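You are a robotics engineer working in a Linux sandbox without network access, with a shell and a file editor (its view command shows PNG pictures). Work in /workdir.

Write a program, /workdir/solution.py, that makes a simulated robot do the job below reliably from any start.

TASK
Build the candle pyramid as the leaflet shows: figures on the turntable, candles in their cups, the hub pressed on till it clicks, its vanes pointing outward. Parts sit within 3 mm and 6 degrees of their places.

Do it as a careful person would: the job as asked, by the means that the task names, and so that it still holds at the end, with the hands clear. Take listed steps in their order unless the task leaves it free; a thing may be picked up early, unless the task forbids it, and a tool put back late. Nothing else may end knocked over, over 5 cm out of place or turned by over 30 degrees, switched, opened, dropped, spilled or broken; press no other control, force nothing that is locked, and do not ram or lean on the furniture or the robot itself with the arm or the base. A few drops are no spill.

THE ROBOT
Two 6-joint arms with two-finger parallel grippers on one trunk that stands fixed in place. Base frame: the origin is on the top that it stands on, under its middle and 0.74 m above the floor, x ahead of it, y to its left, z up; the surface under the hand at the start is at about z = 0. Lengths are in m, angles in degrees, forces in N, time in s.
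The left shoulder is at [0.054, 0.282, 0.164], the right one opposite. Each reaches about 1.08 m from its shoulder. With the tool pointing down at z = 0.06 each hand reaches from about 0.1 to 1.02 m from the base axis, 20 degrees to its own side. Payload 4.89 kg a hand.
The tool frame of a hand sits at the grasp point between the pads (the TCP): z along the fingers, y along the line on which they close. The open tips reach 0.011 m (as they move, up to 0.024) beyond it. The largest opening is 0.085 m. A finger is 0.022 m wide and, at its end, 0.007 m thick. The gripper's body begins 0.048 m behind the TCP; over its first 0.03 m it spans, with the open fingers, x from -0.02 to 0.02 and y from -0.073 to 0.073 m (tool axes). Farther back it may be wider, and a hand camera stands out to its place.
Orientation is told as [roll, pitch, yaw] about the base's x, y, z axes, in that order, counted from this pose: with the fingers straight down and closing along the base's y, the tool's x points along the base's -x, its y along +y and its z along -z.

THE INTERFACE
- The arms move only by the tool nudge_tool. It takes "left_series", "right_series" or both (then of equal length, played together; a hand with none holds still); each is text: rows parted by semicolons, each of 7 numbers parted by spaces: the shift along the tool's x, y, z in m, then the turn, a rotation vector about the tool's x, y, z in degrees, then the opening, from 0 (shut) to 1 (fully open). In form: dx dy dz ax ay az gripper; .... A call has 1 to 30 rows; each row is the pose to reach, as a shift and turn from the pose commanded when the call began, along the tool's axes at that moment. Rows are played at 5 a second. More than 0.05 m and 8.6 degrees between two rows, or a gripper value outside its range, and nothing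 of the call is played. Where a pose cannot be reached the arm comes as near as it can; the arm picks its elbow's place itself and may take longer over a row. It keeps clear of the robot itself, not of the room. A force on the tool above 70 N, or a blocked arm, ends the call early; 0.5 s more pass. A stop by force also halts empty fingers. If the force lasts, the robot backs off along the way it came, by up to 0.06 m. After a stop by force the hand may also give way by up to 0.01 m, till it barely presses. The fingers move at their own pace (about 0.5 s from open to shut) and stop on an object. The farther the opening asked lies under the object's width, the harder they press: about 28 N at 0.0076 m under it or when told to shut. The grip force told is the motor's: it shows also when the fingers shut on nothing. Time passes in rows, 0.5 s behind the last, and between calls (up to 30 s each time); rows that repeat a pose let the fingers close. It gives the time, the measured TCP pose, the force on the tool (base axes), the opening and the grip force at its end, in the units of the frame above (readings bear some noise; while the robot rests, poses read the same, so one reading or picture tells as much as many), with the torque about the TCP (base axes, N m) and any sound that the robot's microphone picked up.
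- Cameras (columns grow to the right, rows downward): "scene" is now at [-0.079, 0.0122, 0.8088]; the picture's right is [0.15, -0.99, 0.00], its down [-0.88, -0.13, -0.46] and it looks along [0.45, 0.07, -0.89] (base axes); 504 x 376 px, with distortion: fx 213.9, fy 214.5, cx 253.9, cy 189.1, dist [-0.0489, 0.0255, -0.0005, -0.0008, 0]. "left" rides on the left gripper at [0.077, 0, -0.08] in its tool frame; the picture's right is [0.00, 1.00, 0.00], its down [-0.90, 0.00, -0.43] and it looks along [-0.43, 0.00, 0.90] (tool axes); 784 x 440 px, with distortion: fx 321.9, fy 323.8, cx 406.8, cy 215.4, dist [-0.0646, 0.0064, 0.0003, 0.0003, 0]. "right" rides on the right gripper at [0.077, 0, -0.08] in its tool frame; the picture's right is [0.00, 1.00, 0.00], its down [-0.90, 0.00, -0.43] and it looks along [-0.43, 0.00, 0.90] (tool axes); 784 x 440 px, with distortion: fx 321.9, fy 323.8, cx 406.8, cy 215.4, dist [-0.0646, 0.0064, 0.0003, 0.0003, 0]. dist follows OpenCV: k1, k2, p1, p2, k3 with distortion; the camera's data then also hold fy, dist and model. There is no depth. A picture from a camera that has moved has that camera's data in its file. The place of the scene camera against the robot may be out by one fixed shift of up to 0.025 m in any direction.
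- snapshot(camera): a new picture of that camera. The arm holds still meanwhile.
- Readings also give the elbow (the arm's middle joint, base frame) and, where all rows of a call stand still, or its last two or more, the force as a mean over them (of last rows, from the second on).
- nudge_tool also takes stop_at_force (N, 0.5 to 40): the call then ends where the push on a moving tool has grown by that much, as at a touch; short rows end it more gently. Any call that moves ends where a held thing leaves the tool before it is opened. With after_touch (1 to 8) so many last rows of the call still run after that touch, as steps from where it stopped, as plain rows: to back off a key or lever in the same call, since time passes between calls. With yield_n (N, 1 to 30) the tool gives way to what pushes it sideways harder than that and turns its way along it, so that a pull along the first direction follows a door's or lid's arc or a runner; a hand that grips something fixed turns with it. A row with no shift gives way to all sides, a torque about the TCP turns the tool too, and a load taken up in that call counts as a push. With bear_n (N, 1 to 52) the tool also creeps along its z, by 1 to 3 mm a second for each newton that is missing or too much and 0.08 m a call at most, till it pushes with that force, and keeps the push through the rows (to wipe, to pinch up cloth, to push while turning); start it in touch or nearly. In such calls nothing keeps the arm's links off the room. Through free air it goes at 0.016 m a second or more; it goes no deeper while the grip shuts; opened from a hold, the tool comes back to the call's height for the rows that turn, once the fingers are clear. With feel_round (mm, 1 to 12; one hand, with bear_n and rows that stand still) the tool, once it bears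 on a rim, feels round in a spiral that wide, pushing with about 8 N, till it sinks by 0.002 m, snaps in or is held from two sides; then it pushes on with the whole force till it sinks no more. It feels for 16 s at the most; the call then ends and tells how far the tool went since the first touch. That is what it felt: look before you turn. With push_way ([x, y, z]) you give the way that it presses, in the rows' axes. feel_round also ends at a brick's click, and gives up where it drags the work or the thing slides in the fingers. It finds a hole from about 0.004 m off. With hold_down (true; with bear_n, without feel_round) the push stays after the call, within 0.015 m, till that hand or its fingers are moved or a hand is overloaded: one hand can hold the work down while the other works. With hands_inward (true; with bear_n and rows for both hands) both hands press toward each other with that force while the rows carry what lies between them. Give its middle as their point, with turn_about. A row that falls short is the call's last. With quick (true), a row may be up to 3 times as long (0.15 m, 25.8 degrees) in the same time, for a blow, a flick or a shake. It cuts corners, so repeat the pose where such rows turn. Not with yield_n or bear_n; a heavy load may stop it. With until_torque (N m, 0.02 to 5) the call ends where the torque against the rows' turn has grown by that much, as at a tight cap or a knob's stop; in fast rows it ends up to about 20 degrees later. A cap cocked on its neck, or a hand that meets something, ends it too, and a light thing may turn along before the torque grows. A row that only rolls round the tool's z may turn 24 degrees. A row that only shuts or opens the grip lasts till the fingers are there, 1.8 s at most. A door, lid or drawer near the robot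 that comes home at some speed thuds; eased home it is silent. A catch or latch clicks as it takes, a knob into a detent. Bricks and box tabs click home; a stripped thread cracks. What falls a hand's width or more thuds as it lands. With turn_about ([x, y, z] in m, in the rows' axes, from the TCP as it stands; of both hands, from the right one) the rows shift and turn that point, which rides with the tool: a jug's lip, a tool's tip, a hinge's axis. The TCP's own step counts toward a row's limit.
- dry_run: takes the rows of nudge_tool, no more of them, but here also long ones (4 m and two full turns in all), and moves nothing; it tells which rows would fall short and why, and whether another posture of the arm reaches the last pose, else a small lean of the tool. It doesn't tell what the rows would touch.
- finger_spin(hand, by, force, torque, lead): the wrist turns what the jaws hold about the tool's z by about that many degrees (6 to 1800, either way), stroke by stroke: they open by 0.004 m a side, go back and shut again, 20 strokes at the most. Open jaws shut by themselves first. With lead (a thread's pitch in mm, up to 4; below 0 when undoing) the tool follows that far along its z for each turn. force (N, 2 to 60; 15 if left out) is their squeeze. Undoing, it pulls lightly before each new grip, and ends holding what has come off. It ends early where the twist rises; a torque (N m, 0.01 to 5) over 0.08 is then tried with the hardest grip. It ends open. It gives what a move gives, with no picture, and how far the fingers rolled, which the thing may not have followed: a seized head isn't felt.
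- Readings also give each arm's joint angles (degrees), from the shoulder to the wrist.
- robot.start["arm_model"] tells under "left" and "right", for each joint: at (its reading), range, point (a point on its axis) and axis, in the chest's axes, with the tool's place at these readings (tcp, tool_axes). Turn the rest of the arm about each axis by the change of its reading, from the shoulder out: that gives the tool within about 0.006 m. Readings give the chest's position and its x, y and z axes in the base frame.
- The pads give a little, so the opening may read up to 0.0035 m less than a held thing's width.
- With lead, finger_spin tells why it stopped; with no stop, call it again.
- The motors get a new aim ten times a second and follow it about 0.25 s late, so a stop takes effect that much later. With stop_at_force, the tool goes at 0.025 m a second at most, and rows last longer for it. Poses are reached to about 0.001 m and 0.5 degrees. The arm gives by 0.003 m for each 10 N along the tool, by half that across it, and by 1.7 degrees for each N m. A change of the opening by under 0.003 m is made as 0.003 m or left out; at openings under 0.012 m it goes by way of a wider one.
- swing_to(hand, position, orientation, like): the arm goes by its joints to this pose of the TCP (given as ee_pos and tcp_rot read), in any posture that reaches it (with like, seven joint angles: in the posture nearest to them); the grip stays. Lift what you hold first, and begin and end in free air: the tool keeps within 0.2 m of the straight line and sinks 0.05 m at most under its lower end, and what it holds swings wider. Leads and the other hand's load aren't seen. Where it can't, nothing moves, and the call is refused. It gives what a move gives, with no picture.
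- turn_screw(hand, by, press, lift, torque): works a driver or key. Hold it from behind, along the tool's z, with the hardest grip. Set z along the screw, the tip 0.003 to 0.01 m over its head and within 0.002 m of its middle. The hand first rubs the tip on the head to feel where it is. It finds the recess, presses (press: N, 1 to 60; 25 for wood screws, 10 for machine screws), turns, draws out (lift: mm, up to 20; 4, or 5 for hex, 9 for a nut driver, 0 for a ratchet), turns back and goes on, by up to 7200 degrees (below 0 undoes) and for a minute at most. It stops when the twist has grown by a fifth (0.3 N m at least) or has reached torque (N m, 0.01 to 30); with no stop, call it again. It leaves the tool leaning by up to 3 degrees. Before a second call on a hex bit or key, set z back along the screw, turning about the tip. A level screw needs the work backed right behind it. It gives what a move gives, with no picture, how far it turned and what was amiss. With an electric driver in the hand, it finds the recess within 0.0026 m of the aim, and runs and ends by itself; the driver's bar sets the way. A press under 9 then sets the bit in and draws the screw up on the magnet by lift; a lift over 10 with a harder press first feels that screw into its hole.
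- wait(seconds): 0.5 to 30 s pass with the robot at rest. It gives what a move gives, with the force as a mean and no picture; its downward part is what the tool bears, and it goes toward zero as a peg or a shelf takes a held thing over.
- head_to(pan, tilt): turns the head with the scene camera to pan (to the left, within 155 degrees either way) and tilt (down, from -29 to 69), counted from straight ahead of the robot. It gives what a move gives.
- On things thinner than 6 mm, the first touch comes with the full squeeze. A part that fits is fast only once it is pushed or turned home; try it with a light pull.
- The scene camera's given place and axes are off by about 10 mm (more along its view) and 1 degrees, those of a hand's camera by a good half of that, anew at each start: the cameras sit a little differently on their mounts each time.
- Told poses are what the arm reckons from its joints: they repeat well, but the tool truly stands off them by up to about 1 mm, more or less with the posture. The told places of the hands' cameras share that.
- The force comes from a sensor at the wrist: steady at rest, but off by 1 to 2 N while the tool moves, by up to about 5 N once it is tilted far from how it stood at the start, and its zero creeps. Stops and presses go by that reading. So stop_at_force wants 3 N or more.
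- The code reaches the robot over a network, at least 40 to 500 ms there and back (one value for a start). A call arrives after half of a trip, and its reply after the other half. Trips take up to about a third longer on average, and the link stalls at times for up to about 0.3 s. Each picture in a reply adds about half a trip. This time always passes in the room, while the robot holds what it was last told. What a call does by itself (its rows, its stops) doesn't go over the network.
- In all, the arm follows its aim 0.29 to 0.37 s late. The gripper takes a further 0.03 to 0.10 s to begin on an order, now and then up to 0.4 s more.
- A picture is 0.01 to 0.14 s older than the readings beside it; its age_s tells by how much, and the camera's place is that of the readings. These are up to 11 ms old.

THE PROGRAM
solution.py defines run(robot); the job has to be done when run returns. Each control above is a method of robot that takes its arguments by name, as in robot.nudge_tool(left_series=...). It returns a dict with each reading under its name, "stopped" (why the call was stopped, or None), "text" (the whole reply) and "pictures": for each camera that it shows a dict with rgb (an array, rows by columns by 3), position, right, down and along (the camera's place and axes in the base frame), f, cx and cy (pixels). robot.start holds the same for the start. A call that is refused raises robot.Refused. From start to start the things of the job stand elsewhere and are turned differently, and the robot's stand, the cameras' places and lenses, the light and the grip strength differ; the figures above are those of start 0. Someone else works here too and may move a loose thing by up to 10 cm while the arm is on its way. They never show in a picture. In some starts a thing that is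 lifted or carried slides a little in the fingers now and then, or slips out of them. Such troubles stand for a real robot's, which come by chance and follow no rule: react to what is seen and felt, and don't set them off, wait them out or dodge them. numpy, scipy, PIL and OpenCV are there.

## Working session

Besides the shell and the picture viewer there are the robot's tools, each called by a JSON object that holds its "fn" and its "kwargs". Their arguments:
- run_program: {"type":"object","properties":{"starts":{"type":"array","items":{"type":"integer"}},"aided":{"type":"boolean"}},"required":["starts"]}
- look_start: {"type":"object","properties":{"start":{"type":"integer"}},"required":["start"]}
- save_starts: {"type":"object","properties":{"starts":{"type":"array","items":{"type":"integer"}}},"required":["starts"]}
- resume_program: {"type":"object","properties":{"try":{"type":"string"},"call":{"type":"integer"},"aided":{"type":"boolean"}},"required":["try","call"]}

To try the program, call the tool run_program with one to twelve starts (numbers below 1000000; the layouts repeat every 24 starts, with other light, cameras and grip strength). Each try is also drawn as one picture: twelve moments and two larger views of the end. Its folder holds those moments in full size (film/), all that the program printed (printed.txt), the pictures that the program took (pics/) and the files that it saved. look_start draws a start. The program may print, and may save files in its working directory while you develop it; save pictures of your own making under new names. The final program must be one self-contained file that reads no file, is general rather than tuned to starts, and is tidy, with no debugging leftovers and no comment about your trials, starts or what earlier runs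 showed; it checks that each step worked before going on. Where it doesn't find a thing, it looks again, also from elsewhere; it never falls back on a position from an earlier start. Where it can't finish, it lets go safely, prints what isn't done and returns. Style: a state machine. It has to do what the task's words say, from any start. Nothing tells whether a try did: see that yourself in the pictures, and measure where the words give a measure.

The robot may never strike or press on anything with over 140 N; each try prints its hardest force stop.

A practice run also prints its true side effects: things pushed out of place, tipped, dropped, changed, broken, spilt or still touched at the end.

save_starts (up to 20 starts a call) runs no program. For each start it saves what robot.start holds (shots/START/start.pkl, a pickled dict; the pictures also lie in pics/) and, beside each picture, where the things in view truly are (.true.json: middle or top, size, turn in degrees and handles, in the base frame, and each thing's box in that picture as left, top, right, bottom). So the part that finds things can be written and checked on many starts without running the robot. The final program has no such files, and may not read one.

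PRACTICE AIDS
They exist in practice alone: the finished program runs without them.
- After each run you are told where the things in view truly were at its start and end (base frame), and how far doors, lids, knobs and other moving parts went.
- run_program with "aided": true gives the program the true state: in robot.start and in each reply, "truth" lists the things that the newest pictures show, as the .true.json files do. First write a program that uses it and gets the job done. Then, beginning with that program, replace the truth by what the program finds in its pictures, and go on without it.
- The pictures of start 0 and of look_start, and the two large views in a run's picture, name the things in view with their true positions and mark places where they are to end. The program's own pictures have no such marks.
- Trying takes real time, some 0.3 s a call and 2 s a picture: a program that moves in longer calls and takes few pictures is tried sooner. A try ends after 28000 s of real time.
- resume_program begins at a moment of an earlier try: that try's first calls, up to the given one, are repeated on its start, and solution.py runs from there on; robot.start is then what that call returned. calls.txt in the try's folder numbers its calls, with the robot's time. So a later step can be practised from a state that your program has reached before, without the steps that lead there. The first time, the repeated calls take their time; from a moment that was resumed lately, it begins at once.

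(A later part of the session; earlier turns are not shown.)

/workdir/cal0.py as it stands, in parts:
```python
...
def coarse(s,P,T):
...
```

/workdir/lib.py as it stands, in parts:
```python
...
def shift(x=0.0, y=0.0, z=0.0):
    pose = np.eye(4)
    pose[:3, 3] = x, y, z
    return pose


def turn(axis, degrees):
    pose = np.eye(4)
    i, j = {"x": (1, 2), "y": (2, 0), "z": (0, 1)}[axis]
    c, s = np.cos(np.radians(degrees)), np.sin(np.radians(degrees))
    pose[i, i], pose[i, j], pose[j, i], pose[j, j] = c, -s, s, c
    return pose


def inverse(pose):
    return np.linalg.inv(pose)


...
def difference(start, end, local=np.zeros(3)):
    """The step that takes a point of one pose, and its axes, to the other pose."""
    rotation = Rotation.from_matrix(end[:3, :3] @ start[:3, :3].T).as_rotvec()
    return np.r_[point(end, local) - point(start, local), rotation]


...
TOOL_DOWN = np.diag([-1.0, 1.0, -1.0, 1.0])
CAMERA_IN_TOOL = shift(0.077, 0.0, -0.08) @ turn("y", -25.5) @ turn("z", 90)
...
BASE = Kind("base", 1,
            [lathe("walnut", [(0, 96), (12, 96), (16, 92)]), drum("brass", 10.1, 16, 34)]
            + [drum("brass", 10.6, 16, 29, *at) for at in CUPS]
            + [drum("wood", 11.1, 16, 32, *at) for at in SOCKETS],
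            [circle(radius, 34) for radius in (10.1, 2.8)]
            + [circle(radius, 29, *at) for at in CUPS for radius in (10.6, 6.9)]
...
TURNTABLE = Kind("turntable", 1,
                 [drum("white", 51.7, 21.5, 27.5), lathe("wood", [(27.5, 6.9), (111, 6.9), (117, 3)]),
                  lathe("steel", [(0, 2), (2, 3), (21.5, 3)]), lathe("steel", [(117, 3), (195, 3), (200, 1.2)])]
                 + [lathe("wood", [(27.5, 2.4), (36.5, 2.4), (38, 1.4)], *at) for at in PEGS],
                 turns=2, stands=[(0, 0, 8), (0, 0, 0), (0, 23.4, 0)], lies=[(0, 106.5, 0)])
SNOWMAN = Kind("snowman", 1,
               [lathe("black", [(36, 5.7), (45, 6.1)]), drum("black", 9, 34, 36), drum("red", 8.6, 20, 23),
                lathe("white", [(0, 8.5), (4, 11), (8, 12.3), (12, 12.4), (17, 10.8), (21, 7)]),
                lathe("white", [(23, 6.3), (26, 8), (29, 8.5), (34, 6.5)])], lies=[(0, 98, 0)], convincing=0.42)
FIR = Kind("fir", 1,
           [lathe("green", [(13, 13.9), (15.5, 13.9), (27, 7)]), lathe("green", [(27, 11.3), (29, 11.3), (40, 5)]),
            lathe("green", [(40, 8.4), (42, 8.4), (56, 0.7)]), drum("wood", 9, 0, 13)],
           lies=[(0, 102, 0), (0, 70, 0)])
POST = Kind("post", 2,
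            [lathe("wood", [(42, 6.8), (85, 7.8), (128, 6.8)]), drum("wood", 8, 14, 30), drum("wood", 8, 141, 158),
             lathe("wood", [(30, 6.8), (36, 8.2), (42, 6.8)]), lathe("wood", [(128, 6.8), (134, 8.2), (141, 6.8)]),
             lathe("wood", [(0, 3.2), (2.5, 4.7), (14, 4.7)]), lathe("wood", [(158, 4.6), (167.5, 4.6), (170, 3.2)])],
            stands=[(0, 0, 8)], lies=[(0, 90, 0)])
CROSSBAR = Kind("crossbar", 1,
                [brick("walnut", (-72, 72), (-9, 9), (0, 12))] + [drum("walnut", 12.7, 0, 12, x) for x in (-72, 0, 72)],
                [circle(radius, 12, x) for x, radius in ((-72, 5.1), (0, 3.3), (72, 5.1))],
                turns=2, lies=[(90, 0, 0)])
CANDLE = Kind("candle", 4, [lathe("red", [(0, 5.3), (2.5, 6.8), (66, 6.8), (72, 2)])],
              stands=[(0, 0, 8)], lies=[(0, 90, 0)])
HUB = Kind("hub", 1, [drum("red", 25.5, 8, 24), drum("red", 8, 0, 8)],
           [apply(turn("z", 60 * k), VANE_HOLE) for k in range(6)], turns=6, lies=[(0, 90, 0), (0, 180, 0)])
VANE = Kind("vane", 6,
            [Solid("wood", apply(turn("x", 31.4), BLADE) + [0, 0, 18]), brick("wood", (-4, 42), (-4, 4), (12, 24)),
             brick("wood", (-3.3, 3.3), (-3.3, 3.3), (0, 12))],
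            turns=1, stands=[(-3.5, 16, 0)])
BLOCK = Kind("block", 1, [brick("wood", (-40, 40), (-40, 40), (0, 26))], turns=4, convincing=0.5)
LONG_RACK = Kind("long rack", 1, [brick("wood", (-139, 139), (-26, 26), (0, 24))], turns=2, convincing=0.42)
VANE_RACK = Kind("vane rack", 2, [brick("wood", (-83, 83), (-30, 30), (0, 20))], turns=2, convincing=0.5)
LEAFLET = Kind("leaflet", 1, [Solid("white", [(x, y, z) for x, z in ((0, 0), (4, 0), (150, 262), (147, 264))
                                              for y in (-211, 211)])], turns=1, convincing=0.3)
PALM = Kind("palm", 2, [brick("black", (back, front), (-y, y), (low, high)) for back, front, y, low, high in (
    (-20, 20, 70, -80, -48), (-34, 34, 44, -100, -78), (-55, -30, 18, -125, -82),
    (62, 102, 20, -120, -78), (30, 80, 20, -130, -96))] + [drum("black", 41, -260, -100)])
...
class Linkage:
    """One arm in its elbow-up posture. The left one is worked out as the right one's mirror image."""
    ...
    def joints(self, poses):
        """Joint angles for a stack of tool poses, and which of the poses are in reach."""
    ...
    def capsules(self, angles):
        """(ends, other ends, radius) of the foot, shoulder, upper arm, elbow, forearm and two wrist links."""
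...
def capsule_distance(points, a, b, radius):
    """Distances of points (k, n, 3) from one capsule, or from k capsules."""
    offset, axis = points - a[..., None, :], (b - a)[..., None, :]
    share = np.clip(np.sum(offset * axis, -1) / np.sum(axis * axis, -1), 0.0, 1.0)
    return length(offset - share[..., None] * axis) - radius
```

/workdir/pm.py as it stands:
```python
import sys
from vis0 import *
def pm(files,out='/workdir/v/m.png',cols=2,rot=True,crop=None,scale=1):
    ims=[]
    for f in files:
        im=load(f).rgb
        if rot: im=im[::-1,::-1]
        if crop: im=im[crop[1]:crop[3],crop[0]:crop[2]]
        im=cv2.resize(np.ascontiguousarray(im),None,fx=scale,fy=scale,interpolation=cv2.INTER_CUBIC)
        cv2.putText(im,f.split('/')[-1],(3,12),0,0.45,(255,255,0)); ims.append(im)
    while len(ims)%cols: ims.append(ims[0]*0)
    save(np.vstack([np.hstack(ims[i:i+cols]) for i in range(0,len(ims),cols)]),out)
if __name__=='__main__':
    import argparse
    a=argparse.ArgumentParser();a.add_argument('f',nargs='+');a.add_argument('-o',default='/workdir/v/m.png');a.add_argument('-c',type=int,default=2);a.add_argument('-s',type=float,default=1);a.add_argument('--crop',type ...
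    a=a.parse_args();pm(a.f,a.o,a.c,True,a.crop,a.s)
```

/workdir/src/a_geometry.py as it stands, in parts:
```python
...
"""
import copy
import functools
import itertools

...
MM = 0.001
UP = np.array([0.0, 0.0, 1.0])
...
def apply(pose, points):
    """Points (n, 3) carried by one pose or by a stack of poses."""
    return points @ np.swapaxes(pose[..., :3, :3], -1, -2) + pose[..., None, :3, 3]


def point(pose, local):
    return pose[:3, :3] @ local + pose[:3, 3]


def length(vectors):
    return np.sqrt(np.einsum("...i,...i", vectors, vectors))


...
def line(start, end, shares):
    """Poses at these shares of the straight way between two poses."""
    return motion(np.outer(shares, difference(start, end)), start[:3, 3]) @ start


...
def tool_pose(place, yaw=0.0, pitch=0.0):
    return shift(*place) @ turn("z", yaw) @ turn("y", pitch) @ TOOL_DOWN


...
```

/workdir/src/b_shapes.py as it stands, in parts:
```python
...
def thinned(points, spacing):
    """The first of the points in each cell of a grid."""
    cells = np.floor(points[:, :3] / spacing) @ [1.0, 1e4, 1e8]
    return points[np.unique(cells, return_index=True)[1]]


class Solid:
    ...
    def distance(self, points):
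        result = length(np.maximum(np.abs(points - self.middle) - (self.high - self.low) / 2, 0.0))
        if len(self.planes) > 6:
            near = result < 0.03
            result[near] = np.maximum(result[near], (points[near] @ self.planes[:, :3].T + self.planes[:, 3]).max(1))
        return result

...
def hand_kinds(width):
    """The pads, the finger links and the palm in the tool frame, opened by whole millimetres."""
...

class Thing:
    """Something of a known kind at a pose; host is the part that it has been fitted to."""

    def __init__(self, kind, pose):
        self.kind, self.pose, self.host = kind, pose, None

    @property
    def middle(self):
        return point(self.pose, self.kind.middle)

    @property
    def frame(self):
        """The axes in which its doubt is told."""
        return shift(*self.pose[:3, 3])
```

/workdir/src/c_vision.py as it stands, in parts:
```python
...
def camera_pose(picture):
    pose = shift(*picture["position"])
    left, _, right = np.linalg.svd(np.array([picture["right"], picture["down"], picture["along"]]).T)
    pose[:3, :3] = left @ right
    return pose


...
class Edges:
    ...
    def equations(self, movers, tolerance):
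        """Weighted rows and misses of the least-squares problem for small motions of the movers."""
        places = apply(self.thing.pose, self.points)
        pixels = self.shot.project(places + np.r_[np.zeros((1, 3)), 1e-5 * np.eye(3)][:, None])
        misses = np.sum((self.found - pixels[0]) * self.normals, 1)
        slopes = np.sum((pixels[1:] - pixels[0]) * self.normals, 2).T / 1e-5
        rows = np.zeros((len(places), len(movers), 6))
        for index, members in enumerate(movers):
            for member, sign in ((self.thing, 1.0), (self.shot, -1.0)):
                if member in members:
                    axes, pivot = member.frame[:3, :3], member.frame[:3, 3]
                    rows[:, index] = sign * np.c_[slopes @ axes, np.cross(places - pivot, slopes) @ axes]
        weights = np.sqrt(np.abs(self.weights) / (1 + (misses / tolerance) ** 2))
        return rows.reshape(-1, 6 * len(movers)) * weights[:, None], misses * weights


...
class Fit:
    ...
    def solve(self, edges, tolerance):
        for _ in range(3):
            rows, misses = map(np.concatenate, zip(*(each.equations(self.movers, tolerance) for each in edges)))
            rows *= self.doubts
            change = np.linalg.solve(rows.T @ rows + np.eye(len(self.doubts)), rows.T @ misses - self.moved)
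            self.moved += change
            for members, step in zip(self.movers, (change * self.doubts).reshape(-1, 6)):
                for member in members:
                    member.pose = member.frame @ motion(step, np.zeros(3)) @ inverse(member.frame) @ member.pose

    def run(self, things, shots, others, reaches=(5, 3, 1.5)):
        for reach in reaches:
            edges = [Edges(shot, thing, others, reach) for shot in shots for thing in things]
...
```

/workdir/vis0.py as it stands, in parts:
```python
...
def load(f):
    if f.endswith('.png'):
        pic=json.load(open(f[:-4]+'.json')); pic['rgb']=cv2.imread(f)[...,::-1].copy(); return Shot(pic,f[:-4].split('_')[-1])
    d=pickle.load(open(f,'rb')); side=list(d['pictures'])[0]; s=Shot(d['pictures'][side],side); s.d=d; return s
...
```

View /workdir/v/m.png

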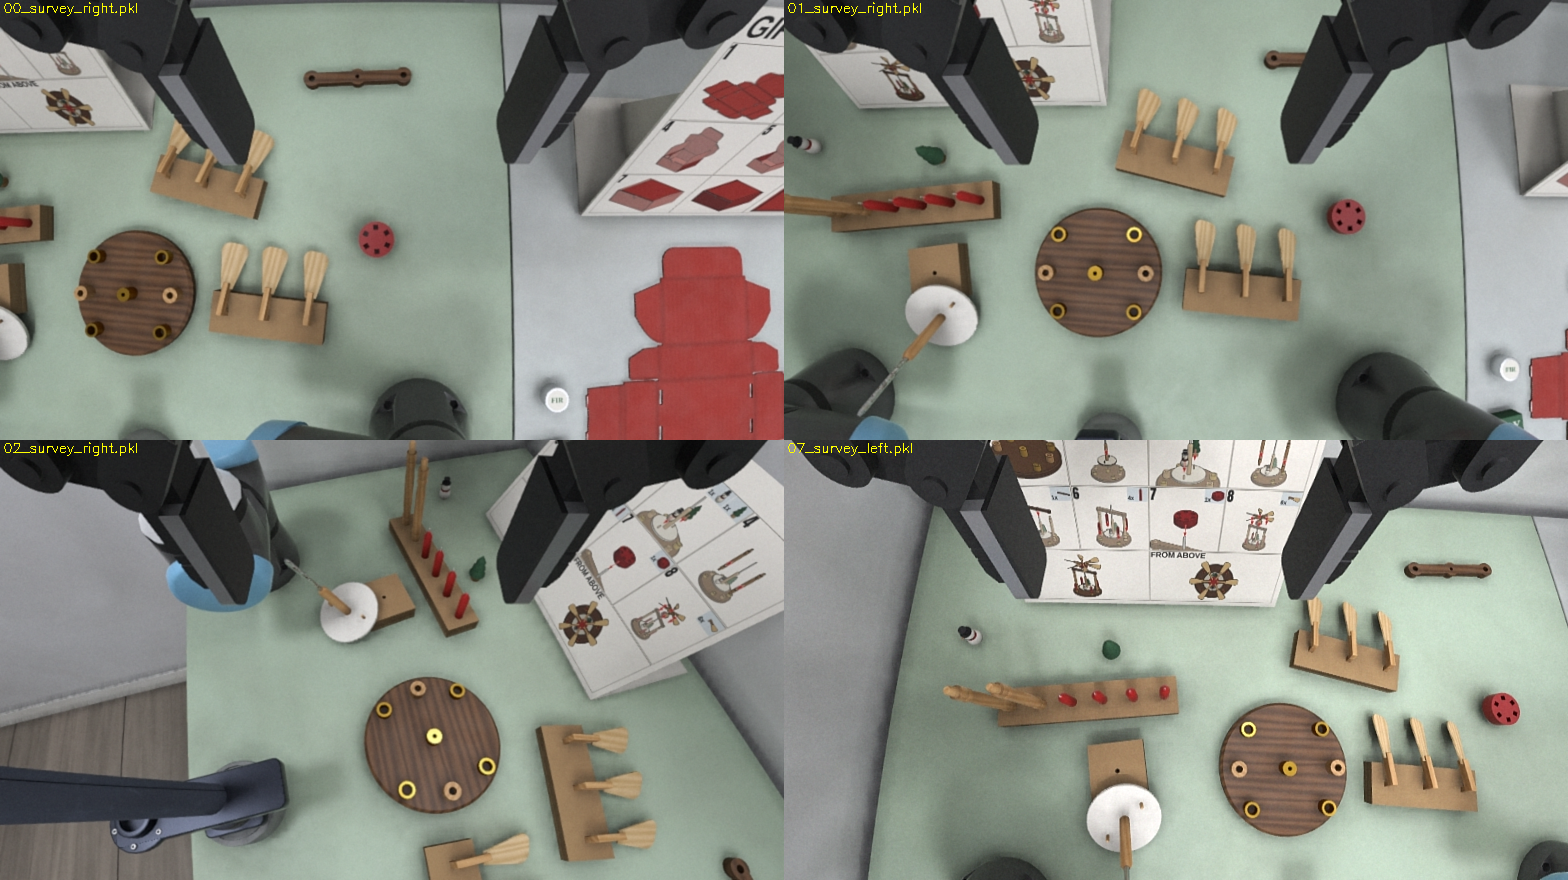

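```bash
cd /workdir && python3 pm.py runs/006_start0/{candle_own,candle_b,snow_own,snow_b,tt_own,post_own}.pkl runs/007_start0/{bar_own,hub_own,hub_a,hub_c,vane_own,vane_a}.pkl -c 3 -s 0.66; tail -30 runs/008_start0/printed.txt | cut -c1-220
```

```text
-90 -30 right hand would fall short: row 3 (row 3: the arm would meet the robot's body; short by 0.076 m and 0.0 degre
-90 0 right hand would fall short: row 2, 3 (row 2: the arm would meet the robot's body; short by 0.024 m and 6.0 de
-90 30 right hand would fall short: row 2, 3 (row 2: the arm would meet the robot's body; short by 0.055 m and 17.0 d
-60 -30 right hand would fall short: row 3 (row 3: the arm would meet the robot's body; short by 0.168 m and 0.0 degre
-60 0 right hand would fall short: row 2, 3 (row 2: the arm would meet the robot's body; short by 0.013 m and 2.0 de
-60 30 right hand would fall short: row 2, 3 (row 2: the arm would meet the robot's body; short by 0.027 m and 6.0 de
-30 -30 right hand would fall short: row 2, 3 (row 2: the arm can't take that pose from this posture; short by 0.073 m
-30 0 right hand would fall short: row 2, 3 (row 2: the arm would meet the robot's body; short by 0.02 m and 2.0 deg
-30 30 right hand would fall short: row 3 (row 3: the arm would meet the robot's body; short by 0.157 m and 0.0 degre
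0 -30 {'stopped': None, 'text': "right hand would fall short: row 2, 3 (row 2: the arm would meet the robot's body; short by 0.096 m and 16.0 degrees; no clear posture reaches the last pose from here)", 'right hand would
0 0 {'stopped': None, 'text': "right hand would fall short: row 2, 3 (row 2: the arm would meet the robot's body; short by 0.028 m and 0.0 degrees; no clear posture reaches the last pose from here; it does with the tool 
0 30 {'stopped': None, 'text': 'every row is in reach', 'every row is in reach': '', 'truth': [{'name': 'pyramid base', 'centre': [0.281, 0.044, 0.017], 'size': [0.192, 0.192, 0.034], 'yaw': 10.0, 'tilt': 0, 'foot_top_z'
30 -30 right hand would fall short: row 2, 3 (row 2: the arm would meet the robot's body; short by 0.103 m and 19.0 d
30 0 right hand would fall short: row 2, 3 (row 2: the arm would meet the robot's body; short by 0.03 m and 2.0 deg
30 30 every row is in reach
60 -30 right hand would fall short: row 2, 3 (row 2: the arm would meet the robot's body; short by 0.098 m and 23.0 d
60 0 right hand would fall short: row 2, 3 (row 2: the arm would meet the robot's body; short by 0.03 m and 5.0 deg
60 30 right hand would fall short: row 3 (row 3: the arm would meet the robot's body; short by 0.009 m and 0.0 degre
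90 -30 right hand would fall short: row 2, 3 (row 2: the arm would meet the robot's body; short by 0.063 m and 19.0 d
90 0 right hand would fall short: row 2, 3 (row 2: the arm would meet the robot's body; short by 0.028 m and 7.0 de
90 30 right hand would fall short: row 3 (row 3: the arm would meet the robot's body; short by 0.076 m and 0.0 degre
120 -30 right hand would fall short: row 2, 3 (row 2: the arm would meet the robot's body; short by 0.041 m and 15.0 d
120 0 right hand would fall short: row 2, 3 (row 2: the arm would meet the robot's body; short by 0.016 m and 5.0 de
120 30 right hand would fall short: row 3 (row 3: the arm would meet the robot's body; short by 0.135 m and 0.0 degre
150 -30 right hand would fall short: row 2, 3 (row 2: joint 6 at its end (1 is at the shoulder); short by 0.035 m and 
150 0 right hand would fall short: row 2, 3 (row 2: joint 6 at its end (1 is at the shoulder); short by 0.041 m and 
150 30 right hand would fall short: row 2, 3 (row 2: joint 6 at its end (1 is at the shoulder); short by 0.05 m and 2
180 -30 right hand would fall short: row 2, 3 (row 2: joint 6 at its end (1 is at the shoulder); short by 0.066 m and 
180 0 right hand would fall short: row 2, 3 (row 2: joint 6 at its end (1 is at the shoulder); short by 0.083 m and 
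180 30 right hand would fall short: row 2, 3 (row 2: joint 6 at its end (1 is at the shoulder); short by 0.097 m and 
```

View /workdir/v/m.png

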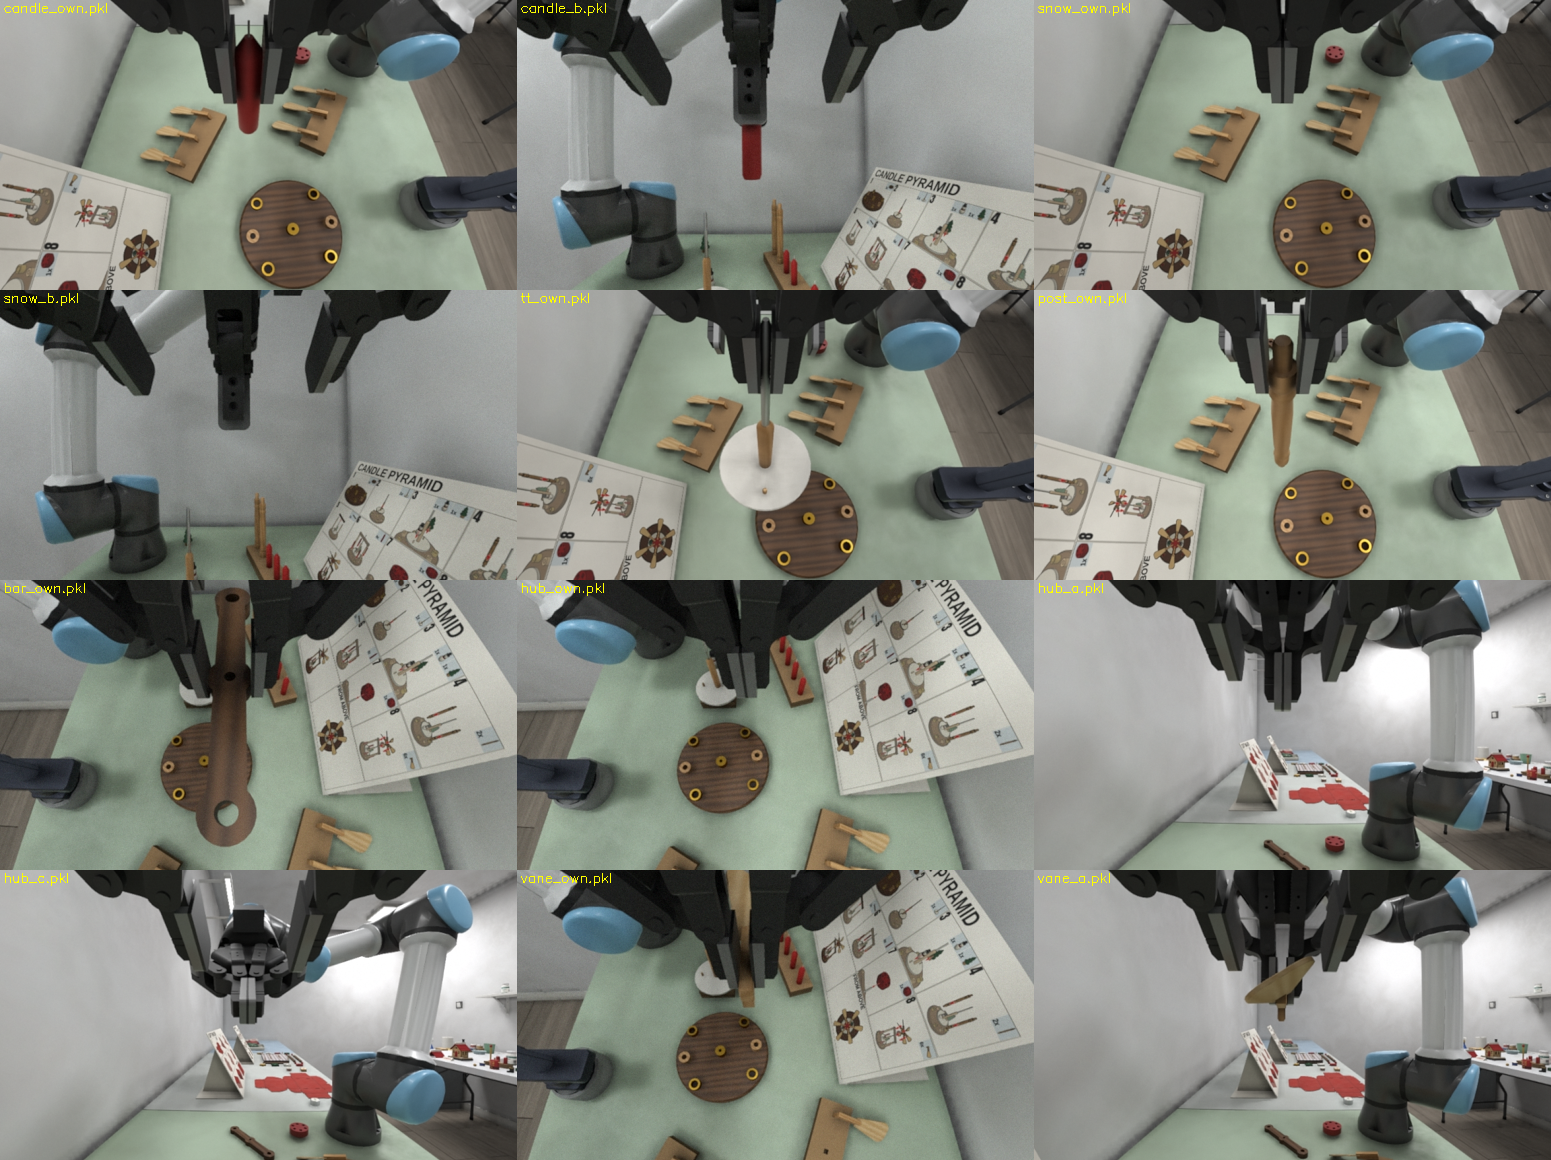

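```bash
cd /workdir && python3 - <<'E'
from dv import *
for s in (0,1,5,11,17,23):
    d=pickle.load(open(f'shots/{s}/start.pkl','rb'))
    for side in ('left','right'):
        r,p,y=d[side+'_tcp_rot']; T=shift(*d[side+'_ee_pos'])@turn('z',y)@turn('y',p)@turn('x',r)@TOOL_DOWN
        e=difference(CAMERA_IN_TOOL,inverse(T)@camera_pose(d['pictures'][side])); print(s,side,e[:3]*1e3,np.degrees(e[3:]),end=' | ')
    print()
print(d.keys())
print([(k.name,len(k.skin)) for k in (BASE,TURNTABLE,SNOWMAN,FIR,POST,CROSSBAR,CANDLE,HUB,VANE,BLOCK,LONG_RACK,VANE_RACK,LEAFLET,PALM)])
E
head -30 runs/008_start0/printed.txt | cut -c1-250; head -5 runs/008_start0/calls.txt | cut -c1-200; ls runs/008_start0/pics | head -4
```

```text
0 left [-0.4 -0.6  0.3] [-0.048  -0.0375 -0.0806] | 0 right [ 0.6 -0.8 -0.2] [-0.0823 -0.0375 -0.1276] | 
1 left [ 0.541  -1.0041  0.2368] [-0.0496 -0.0402 -0.0061] | 1 right [ 1.5607 -0.2417  0.0631] [-0.0306  0.0062 -0.025 ] | 
5 left [-0.5989 -0.5667  0.5   ] [ 0.0099 -0.0503 -0.0096] | 5 right [-0.4975 -1.5063 -0.0975] [-0.0497 -0.0118 -0.0154] | 
11 left [-0.5  0.5  0.5] [-0.0114 -0.0119 -0.0567] | 11 right [-1.3991  0.4681 -0.2   ] [-0.0404 -0.017  -0.0821] | 
17 left [-0.8388 -0.0668  0.267 ] [0.069  0.0574 0.0884] | 17 right [-0.8    -0.8602 -0.1016] [0.0522 0.0573 0.0791] | 
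23 left [-0.3  0.8 -0. ] [ 0.0041  0.1086 -0.0054] | 23 right [-0.6008  0.6735 -0.2989] [-0.0135  0.0649 -0.0126] | 
dict_keys(['stopped', 'text', 't', 'left_ee_pos', 'left_tcp_rot', 'left_contact_force', 'left_moment', 'left_grip_width', 'left_gripper_force', 'left_joint angles', 'left_elbow', 'right_ee_pos', 'right_tcp_rot', 'right_contact_force', 'right_moment', 'right_grip_width', 'right_gripper_force', 'right_joint angles', 'right_elbow', 'chest position', 'chest axes', 'pictures', 'arm_model'])
[('base', 648), ('turntable', 448), ('snowman', 240), ('fir', 248), ('post', 480), ('crossbar', 418), ('candle', 172), ('hub', 264), ('vane', 241), ('block', 156), ('long rack', 160), ('vane rack', 168), ('leaflet', 552), ('palm', 1222)]
pick 14.0 [0.2602, 0.2248, 0.1949] [0.0, 0.1, 0.1] [0.1, 0.1, 0.4] [0.12, 0.12, 0.4] [0.03, 0.0, 0.03] 0.006 26.3 None {}
tt 21.7 [0.2812, 0.0446, 0.2249] [0.2, -0.2, 9.4] [-0.6, 0.4, -0.3] [0.38, -0.16, -1.05] [-0.06, -0.1, 0.02] 0.006 26.2 None {}
STOP stopped in row 13 (left hand): the force on the tool changed by as much as was asked; the commanded pose now lies on the row's line, as far along as the tool got [0.281  0.0449 0.199 ] [0.2811 0.0444 0.2029]
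 25.2 [0.2811, 0.0444, 0.2029] [0.1, -0.2, 9.4] [0.4, -0.4, -0.5] None [0.02, 0.03, 0.03] 0.006 26.4 stopped in row 13 (left hand): the force on the tool changed by as much as was asked; the commanded pose now lies on the row's line, as far along as 
  touch 25.2 [0.2811, 0.0444, 0.2029] [0.1, -0.2, 9.4] [0.4, -0.4, -0.5] None [0.02, 0.03, 0.03] 0.006 26.4 stopped in row 13 (left hand): the force on the tool changed by as much as was asked; the commanded pose now lies on the row's line, as far al
  bear 27.7 [0.282, 0.0444, 0.2027] [0.0, -0.2, 9.4] [-0.1, 0.0, 11.8] [0.01, -0.15, 10.82] [0.03, 0.08, 0.02] 0.006 26.4 None {}
   TRUTH [('pyramid base', [0.281, 0.045, 0.017], 9.0, 0), ('turntable', [0.281, 0.045, 0.116], -81.0, 0)]
  open 29.6 [0.2808, 0.0444, 0.1986] [0.1, -0.2, 9.4] [0.3, 0.4, 0.7] [0.21, -0.08, 0.39] [-0.04, 0.04, 0.02] 0.034 0.1 None {}
   TRUTH [('pyramid base', [0.281, 0.045, 0.017], 9.0, 0), ('turntable', [0.281, 0.045, 0.116], -81.0, 0)]
regrip 34.7 [0.2796, 0.0455, 0.2007] [0.0, -0.1, 9.4] [0.4, -0.6, 0.1] [0.36, -0.41, -0.06] [-0.06, 0.06, 0.05] 0.006 25.9 None {}
side 36.2 [0.281, 0.0456, 0.2007] [0.0, 0.0, 9.4] [0.1, -1.0, 0.1] [-0.14, -0.86, 0.01] [-0.01, 0.14, 0.03] 0.006 26.1 None {}
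side 37.8 [0.2829, 0.0458, 0.2008] [0.1, 0.0, 9.4] [-1.0, -0.7, -0.3] [-0.66, -0.89, -0.42] [-0.05, -0.02, 0.0] 0.006 26.1 None {}
side 39.3 [0.2855, 0.0452, 0.2006] [0.2, 0.0, 9.4] [-1.1, -0.4, 0.3] [-1.18, -0.67, 0.13] [0.03, 0.04, 0.01] 0.006 26.3 None {}
   TRUTH [('pyramid base', [0.281, 0.045, 0.017], 9.0, 0), ('turntable', [0.285, 0.045, 0.116], -81.0, 2)]
turned 42.8 [0.2804, 0.0451, 0.2005] [0.0, 0.2, 30.3] [0.6, -0.3, 0.1] [0.68, -0.03, 0.31] [0.02, 0.08, 0.02] 0.006 26.6 None {}
   TRUTH [('pyramid base', [0.281, 0.045, 0.017], 9.0, 0), ('turntable', [0.281, 0.046, 0.116], -60.0, 0)]
   TRUTH [('pyramid base', [0.281, 0.045, 0.017], 9.0, 0), ('turntable', [0.281, 0.045, 0.116], -80.0, 0)]
pick 55.8 [0.4009, 0.3879, 0.1649] [-0.1, 0.0, -73.6] [0.7, 0.3, 0.3] [0.73, 0.19, 0.01] [0.02, -0.08, 0.03] 0.016 27.5 None {}
post1 64.7 [0.3505, 0.0575, 0.1933] [-0.2, 0.0, -73.6] [0.8, -0.4, 0.3] [0.96, -0.41, -0.32] [0.07, 0.09, 0.04] 0.016 27.6 None {}
  touch 68.1 [0.3513, 0.0578, 0.1729] [-0.2, 0.0, -73.6] [0.4, 0.3, 2.9] None [0.05, 0.07, 0.04] 0.016 28.0 None {}
  bear 70.4 [0.3518, 0.0569, 0.1728] [0.0, 0.0, -73.6] [0.1, 1.3, 12.0] [0.21, 1.12, 11.18] [0.06, 0.0, 0.03] 0.016 28.4 None {}
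   TRUTH [('pyramid base', [0.281, 0.045, 0.017], 9.0, 0), ('turntable', [0.281, 0.045, 0.116], -80.0, 0), ('turned post', [0.352, 0.056, 0.101], -75.0, 0)]
  open 72.3 [0.3512, 0.0577, 0.1682] [0.0, 0.0, -74.1] [-0.2, -0.3, 0.2] [0.0, -0.3, -0.08] [0.06, -0.04, 0.04] 0.0335 0.0 None {}
   TRUTH [('pyramid base', [0.281, 0.045, 0.017], 9.0, 0), ('turntable', [0.281, 0.045, 0.116], -80.0, 0), ('turned post', [0.352, 0.057, 0.101], -75.0, 0)]
pick 81.7 [0.3906, 0.4312, 0.1653] [0.0, 0.0, -74.1] [-0.2, -0.2, 0.4] [0.36, -0.09, 0.42] [0.04, -0.01, 0.0] 0.016 27.8 None {}
post2 90.9 [0.2094, 0.0343, 0.1942] [-0.4, 0.0, -74.1] [0.3, 0.0, -0.4] [0.57, -0.29, -0.77] [0.03, 0.03, 0.03] 0.016 27.8 None {}
STOP stopped in row 5 (left hand): the force on the tool changed by as much as was asked; the commanded pose now lies on the row's line, as far along as the tool got [0.21000829 0.03289265 0.176     ] [0.2095 0.0344 0.1893]
 92.8 [0.2095, 0.0344, 0.1893] [-0.4, 0.0, -74.1] [0.3, -0.1, 0.4] None [-0.01, 0.03, 0.05] 0.016 27.6 stopped in row 5 (left hand): the force on the tool changed by as much as was asked; the commanded pose now lies on the row's line, as far along as
  touch 92.8 [0.2095, 0.0344, 0.1893] [-0.4, 0.0, -74.1] [0.3, -0.1, 0.4] None [-0.01, 0.03, 0.05] 0.016 27.6 stopped in row 5 (left hand): the force on the tool changed by as much as was asked; the commanded pose now lies on the row's line, as far a
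  bear 95.2 [0.2101, 0.0334, 0.1891] [-0.4, -0.1, -74.1] [-0.3, -0.1, 12.2] [0.15, -0.06, 11.09] [0.04, 0.11, 0.02] 0.016 27.9 None {}
1 1.5 s nudge_tool
2 3.7 s nudge_tool
3 8.0 s nudge_tool
4 9.5 s nudge_tool
5 11.1 s nudge_tool
000_left.json
000_left.png
000_right.json
000_right.png
```

```bash
cd /workdir && python3 - <<'E'
import re
p='src/b_shapes.py'; s=open(p).read()
i=s.index('class Thing:')
s=s[:i]+'''class Thing:
    """Something of a known kind at a pose. It moves with its host: the part or the arm that carries it."""

    def __init__(self, kind, pose):
        self.kind, self.local, self.host = kind, pose, None

    @property
    def pose(self):
        return self.host.pose @ self.local if self.host else self.local

    @pose.setter
    def pose(self, pose):
        self.local = inverse(self.host.pose) @ pose if self.host else pose

    def attach(self, host):
        self.host, self.pose = host, self.pose

    def rides_on(self, other):
        return self is other or isinstance(self.host, Thing) and self.host.rides_on(other)

    @property
    def middle(self):
        return point(self.pose, self.kind.middle)

    @property
    def frame(self):
        """The axes in which its doubt is told."""
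        return shift(*self.pose[:3, 3])


'''
open(p,'w').write(s)
p='src/c_vision.py'; s=open(p).read()
s=s.replace('''            for member, sign in ((self.thing, 1.0), (self.shot, -1.0)):
                if member in members:
                    axes, pivot = member.frame[:3, :3], member.frame[:3, 3]
''','''            for member in members:
                sign = self.thing.rides_on(member) - (member is self.shot)
                if sign:
                    axes, pivot = member.frame[:3, :3], member.frame[:3, 3]
''')
open(p,'w').write(s)
p='src/a_geometry.py'; s=open(p).read()
s=s.replace('import copy\n','import copy\nimport enum\n')
s=s.rstrip('\n')+'\n\n\n'
open(p,'w').write(s)
E
cat > src/e_arm.py <<'E'
# ---------------------------------------------------------------- arms

FULLY_OPEN = 0.085
MOST_ROWS = 30


class Setback(Exception):
    """A step did not go as planned."""


def rows_needed(poses, pace):
    """The running count of rows along a stack of poses, at so many metres a row."""
    shifts = length(np.diff(poses[:, :3, 3], axis=0))
    turns = Rotation.from_matrix(poses[1:, :3, :3] @ poses[:-1, :3, :3].swapaxes(1, 2)).magnitude()
    return np.r_[0.0, np.cumsum(np.maximum(shifts / pace, np.degrees(turns) / min(7.5, pace / MM)))]


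def straight(start, end, pace):
    count = int(rows_needed(np.array([start, end]), pace)[-1]) + 1
    return line(start, end, np.arange(1, count + 1) / count)


class Arm:
    """One arm with its gripper and its camera."""

    def __init__(self, robot, side):
        self.robot, self.side, self.reply = robot, side, robot.start
        self.linkage = Linkage(robot.start["arm_model"][side], np.array(robot.start["chest position"]))
        self.pose = camera_pose(robot.start["pictures"][side]) @ inverse(CAMERA_IN_TOOL)
        self.opening = FULLY_OPEN
        self.mount, self.table = np.eye(4), None

    def reading(self, name):
        return self.reply[f"{self.side}_{name}"]

    @property
    def width(self):
        return float(np.clip(self.reading("grip_width"), 0.0, FULLY_OPEN))

    def hand(self, pose):
        return [Thing(kind, pose) for kind in hand_kinds(round(self.width / MM))]

    def picture(self):
        """A new picture. Its camera's place also tells the tool's pose more finely than a reading does."""
        picture = self.robot.snapshot(camera=self.side)["pictures"][self.side]
        self.pose = camera_pose(picture) @ inverse(CAMERA_IN_TOOL)
        return picture

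    def series(self, poses):
        steps = inverse(self.pose) @ np.array(poses)
        turns = Rotation.from_matrix(steps[:, :3, :3]).as_rotvec(degrees=True)
        rows = np.c_[steps[:, :3, 3], turns, np.full(len(steps), self.opening / FULLY_OPEN)]
        return {f"{self.side}_series": "; ".join(" ".join(f"{value:.6f}" for value in row) for row in rows)}

    def can_play(self, poses):
        some = poses[::-(len(poses) // MOST_ROWS + 1)][::-1]
        return "would fall short" not in self.robot.dry_run(**self.series(some))["text"]

    def play(self, poses, **options):
        """Moves through the poses and comes to rest. Tells whether the tool got to the last one."""
        poses = list(poses) + [poses[-1]] * 2
        for first in range(0, len(poses), MOST_ROWS):
            rows = poses[first:first + MOST_ROWS]
            self.reply = self.robot.nudge_tool(**self.series(rows), **options)
            self.pose = rows[-1]
            if self.reply["stopped"] or length(self.pose[:3, 3] - self.reading("ee_pos")) > 0.012:
                roll, pitch, yaw = self.reading("tcp_rot")
                self.pose = tool_pose(self.reading("ee_pos"), yaw, pitch) @ turn("x", -roll)
                return False
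        return True

    def slide(self, *goals, pace=0.005, force=8):
        """Goes gently along straight lines, and stops at a touch. Tells whether it got there."""
        legs = [straight(start, end, pace) for start, end in zip((self.pose,) + goals, goals)]
        return self.play(np.concatenate(legs), stop_at_force=force)

    def open_to(self, opening):
        self.opening = min(opening, FULLY_OPEN)
        self.play([self.pose] * 3)


E
cat > src/f_room.py <<'E'
# ---------------------------------------------------------------- keeping clear

TIGHT, ENOUGH, AMPLE = 0.006, 0.02, 0.03
SELF_MARGIN = 0.02
MAST = [(np.array(a), np.array(b), radius) for a, b, radius in (
    ((0, 0, 0), (0, 0, 0.03), 0.055), ((-0.09, 0, 0.07), (0.07, 0, 0.07), 0.03),
    ((0.01, 0, 0.07), (-0.15, 0, 0.73), 0.025), ((-0.15, 0, 0.8), (-0.1, 0, 0.8), 0.08))]


def skin_beads(things):
    return [np.pad(apply(thing.pose, thing.kind.skin), ((0, 0), (0, 1))) for thing in things]


def capsule_beads(capsules):
    """Beads along single capsules, or along each of a stack of them."""
    return [np.pad(np.linspace(a, b, int(length(b - a).max() / 0.025) + 2).reshape(-1, 3),
                   ((0, 0), (0, 1)), constant_values=radius) for a, b, radius in capsules]


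def arm_beads(arm, poses):
    hands = thinned(np.concatenate(skin_beads(thing for pose in poses for thing in arm.hand(pose))), 0.012)
    return [hands] + capsule_beads(arm.linkage.capsules(arm.linkage.joints(np.array(poses))[0]))


class Room:
    """What one arm has to keep clear of: beads (x, y, z, radius), a floor, and the walls that meet in a corner."""

    def __init__(self, linkage, beads, floor, corner):
        self.linkage, self.beads, self.floor, self.corner = linkage, beads, floor, corner
        self.coarse = thinned(beads[np.argsort(-beads[:, 2])], 0.02)

    def wall_gaps(self, points):
        return (self.corner - points[..., :2]).min(-1)

    def arm_gaps(self, poses):
        """How far the links are from things and the hand from its own arm; below 0 where out of reach."""
        angles, reachable = self.linkage.joints(poses)
        links = self.linkage.capsules(angles[reachable])
        hand = apply(poses[reachable], thinned(np.concatenate([kind.corners for kind in hand_kinds(85)]), 0.02))
        wrist = np.stack([end for link in links[5:] for end in link[:2]], 1)
        gaps = []
        for a, b, radius in links[1:]:
            gaps.append((capsule_distance(self.coarse[:, :3], a, b, radius + 0.01) - self.coarse[:, 3]).min(1))
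            gaps.append(np.minimum(self.wall_gaps(a), self.wall_gaps(b)) - radius)
        for a, b, radius in links[:4]:
            gaps.append(capsule_distance(hand, a, b, radius + SELF_MARGIN).min(1))
            gaps.append(capsule_distance(wrist, a, b, radius + SELF_MARGIN).min(1) - links[5][2])
        gaps.append(wrist[..., 2].min(1) - links[5][2] - self.floor)
        result = np.full(len(poses), -1.0)
        result[reachable] = np.min(gaps, 0)
        return result

    def gap(self, kind, pose):
        """How far a body is from everything else."""
        near = self.beads[length(self.beads[:, :3] - point(pose, kind.middle)) - self.beads[:, 3] < kind.radius + AMPLE]
        corners = apply(pose, kind.corners)
        gaps = [AMPLE, corners[:, 2].min() - self.floor, self.wall_gaps(corners).min()]
        if len(near):
            local = (near[:, :3] - pose[:3, 3]) @ pose[:3, :3]
            gaps += [(solid.distance(local) - near[:, 3]).min() for solid in kind.solids]
        return min(gaps)

    def clearance(self, poses, bodies, least):
        """The smallest gap of the arm and its bodies (kind, pose in the tool, weight); gives up under least."""
        result = min(AMPLE, self.arm_gaps(np.array(poses)).min())
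        for pose, (kind, local, weight) in itertools.product(poses, bodies):
            if result < least:
                break
            result = min(result, weight * self.gap(kind, pose @ local))
        return result

    def strain(self, poses, width):
        """How awkward it is to work at these poses, where the pads may come close: 0 to infinite."""
        bodies = [(kind, np.eye(4), weight) for kind, weight in zip(hand_kinds(round(width / MM)), (4, 1, 1))]
        gap = self.clearance(poses, bodies, TIGHT)
        return AMPLE / gap - 1 if gap >= TIGHT else np.inf

    def ways_out(self, pose, bodies):
        """Poses in free air, straight above a pose or behind it, each with its distance."""
        least = max(min(ENOUGH, self.clearance([pose], bodies, 0.0)) - 0.004, 0.0005)
        found = [(0.0, pose)]
        for way in (UP, -pose[:3, 2]):
            for near, far in itertools.pairwise((0.0, 0.05, 0.11, 0.18, 0.26, 0.36)):
                leg = straight(shift(*way * near) @ pose, shift(*way * far) @ pose, 0.025)
                if self.clearance(leg, bodies, least) < least:
                    break
                found.append((far, leg[-1]))
        return found

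    def swing(self, start, end, pace):
        """The poses on the way on which all joints turn evenly."""
        first, last = self.linkage.joints(np.array([start, end]))[0]
        shares = np.linspace(0.0, 1.0, 60)
        counts = rows_needed(self.linkage.poses(first + np.outer(shares, last - first)), pace)
        shares = np.interp(np.linspace(0.0, counts[-1], int(counts[-1]) + 2)[1:], counts, shares)
        return self.linkage.poses(first + np.outer(shares, last - first))

    def routes(self, start, end, bodies, pace):
        """Clear ways from one pose to another: straight out, a swing, and straight in."""
        pairs = sorted(itertools.product(self.ways_out(start, bodies), self.ways_out(end, bodies)),
                       key=lambda pair: pair[0][0] + pair[1][0])
        for least in (ENOUGH, TIGHT):
            for (_, first), (_, last) in pairs:
                if all(self.clearance(poses, bodies, least) >= least
                       for poses in ([last], self.swing(first, last, 0.02))):
                    yield [*straight(start, first, pace), first, *self.swing(first, last, pace), last,
                           *straight(last, end, pace)]


E
python3 --version
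```

```text
Python 3.13.15
```

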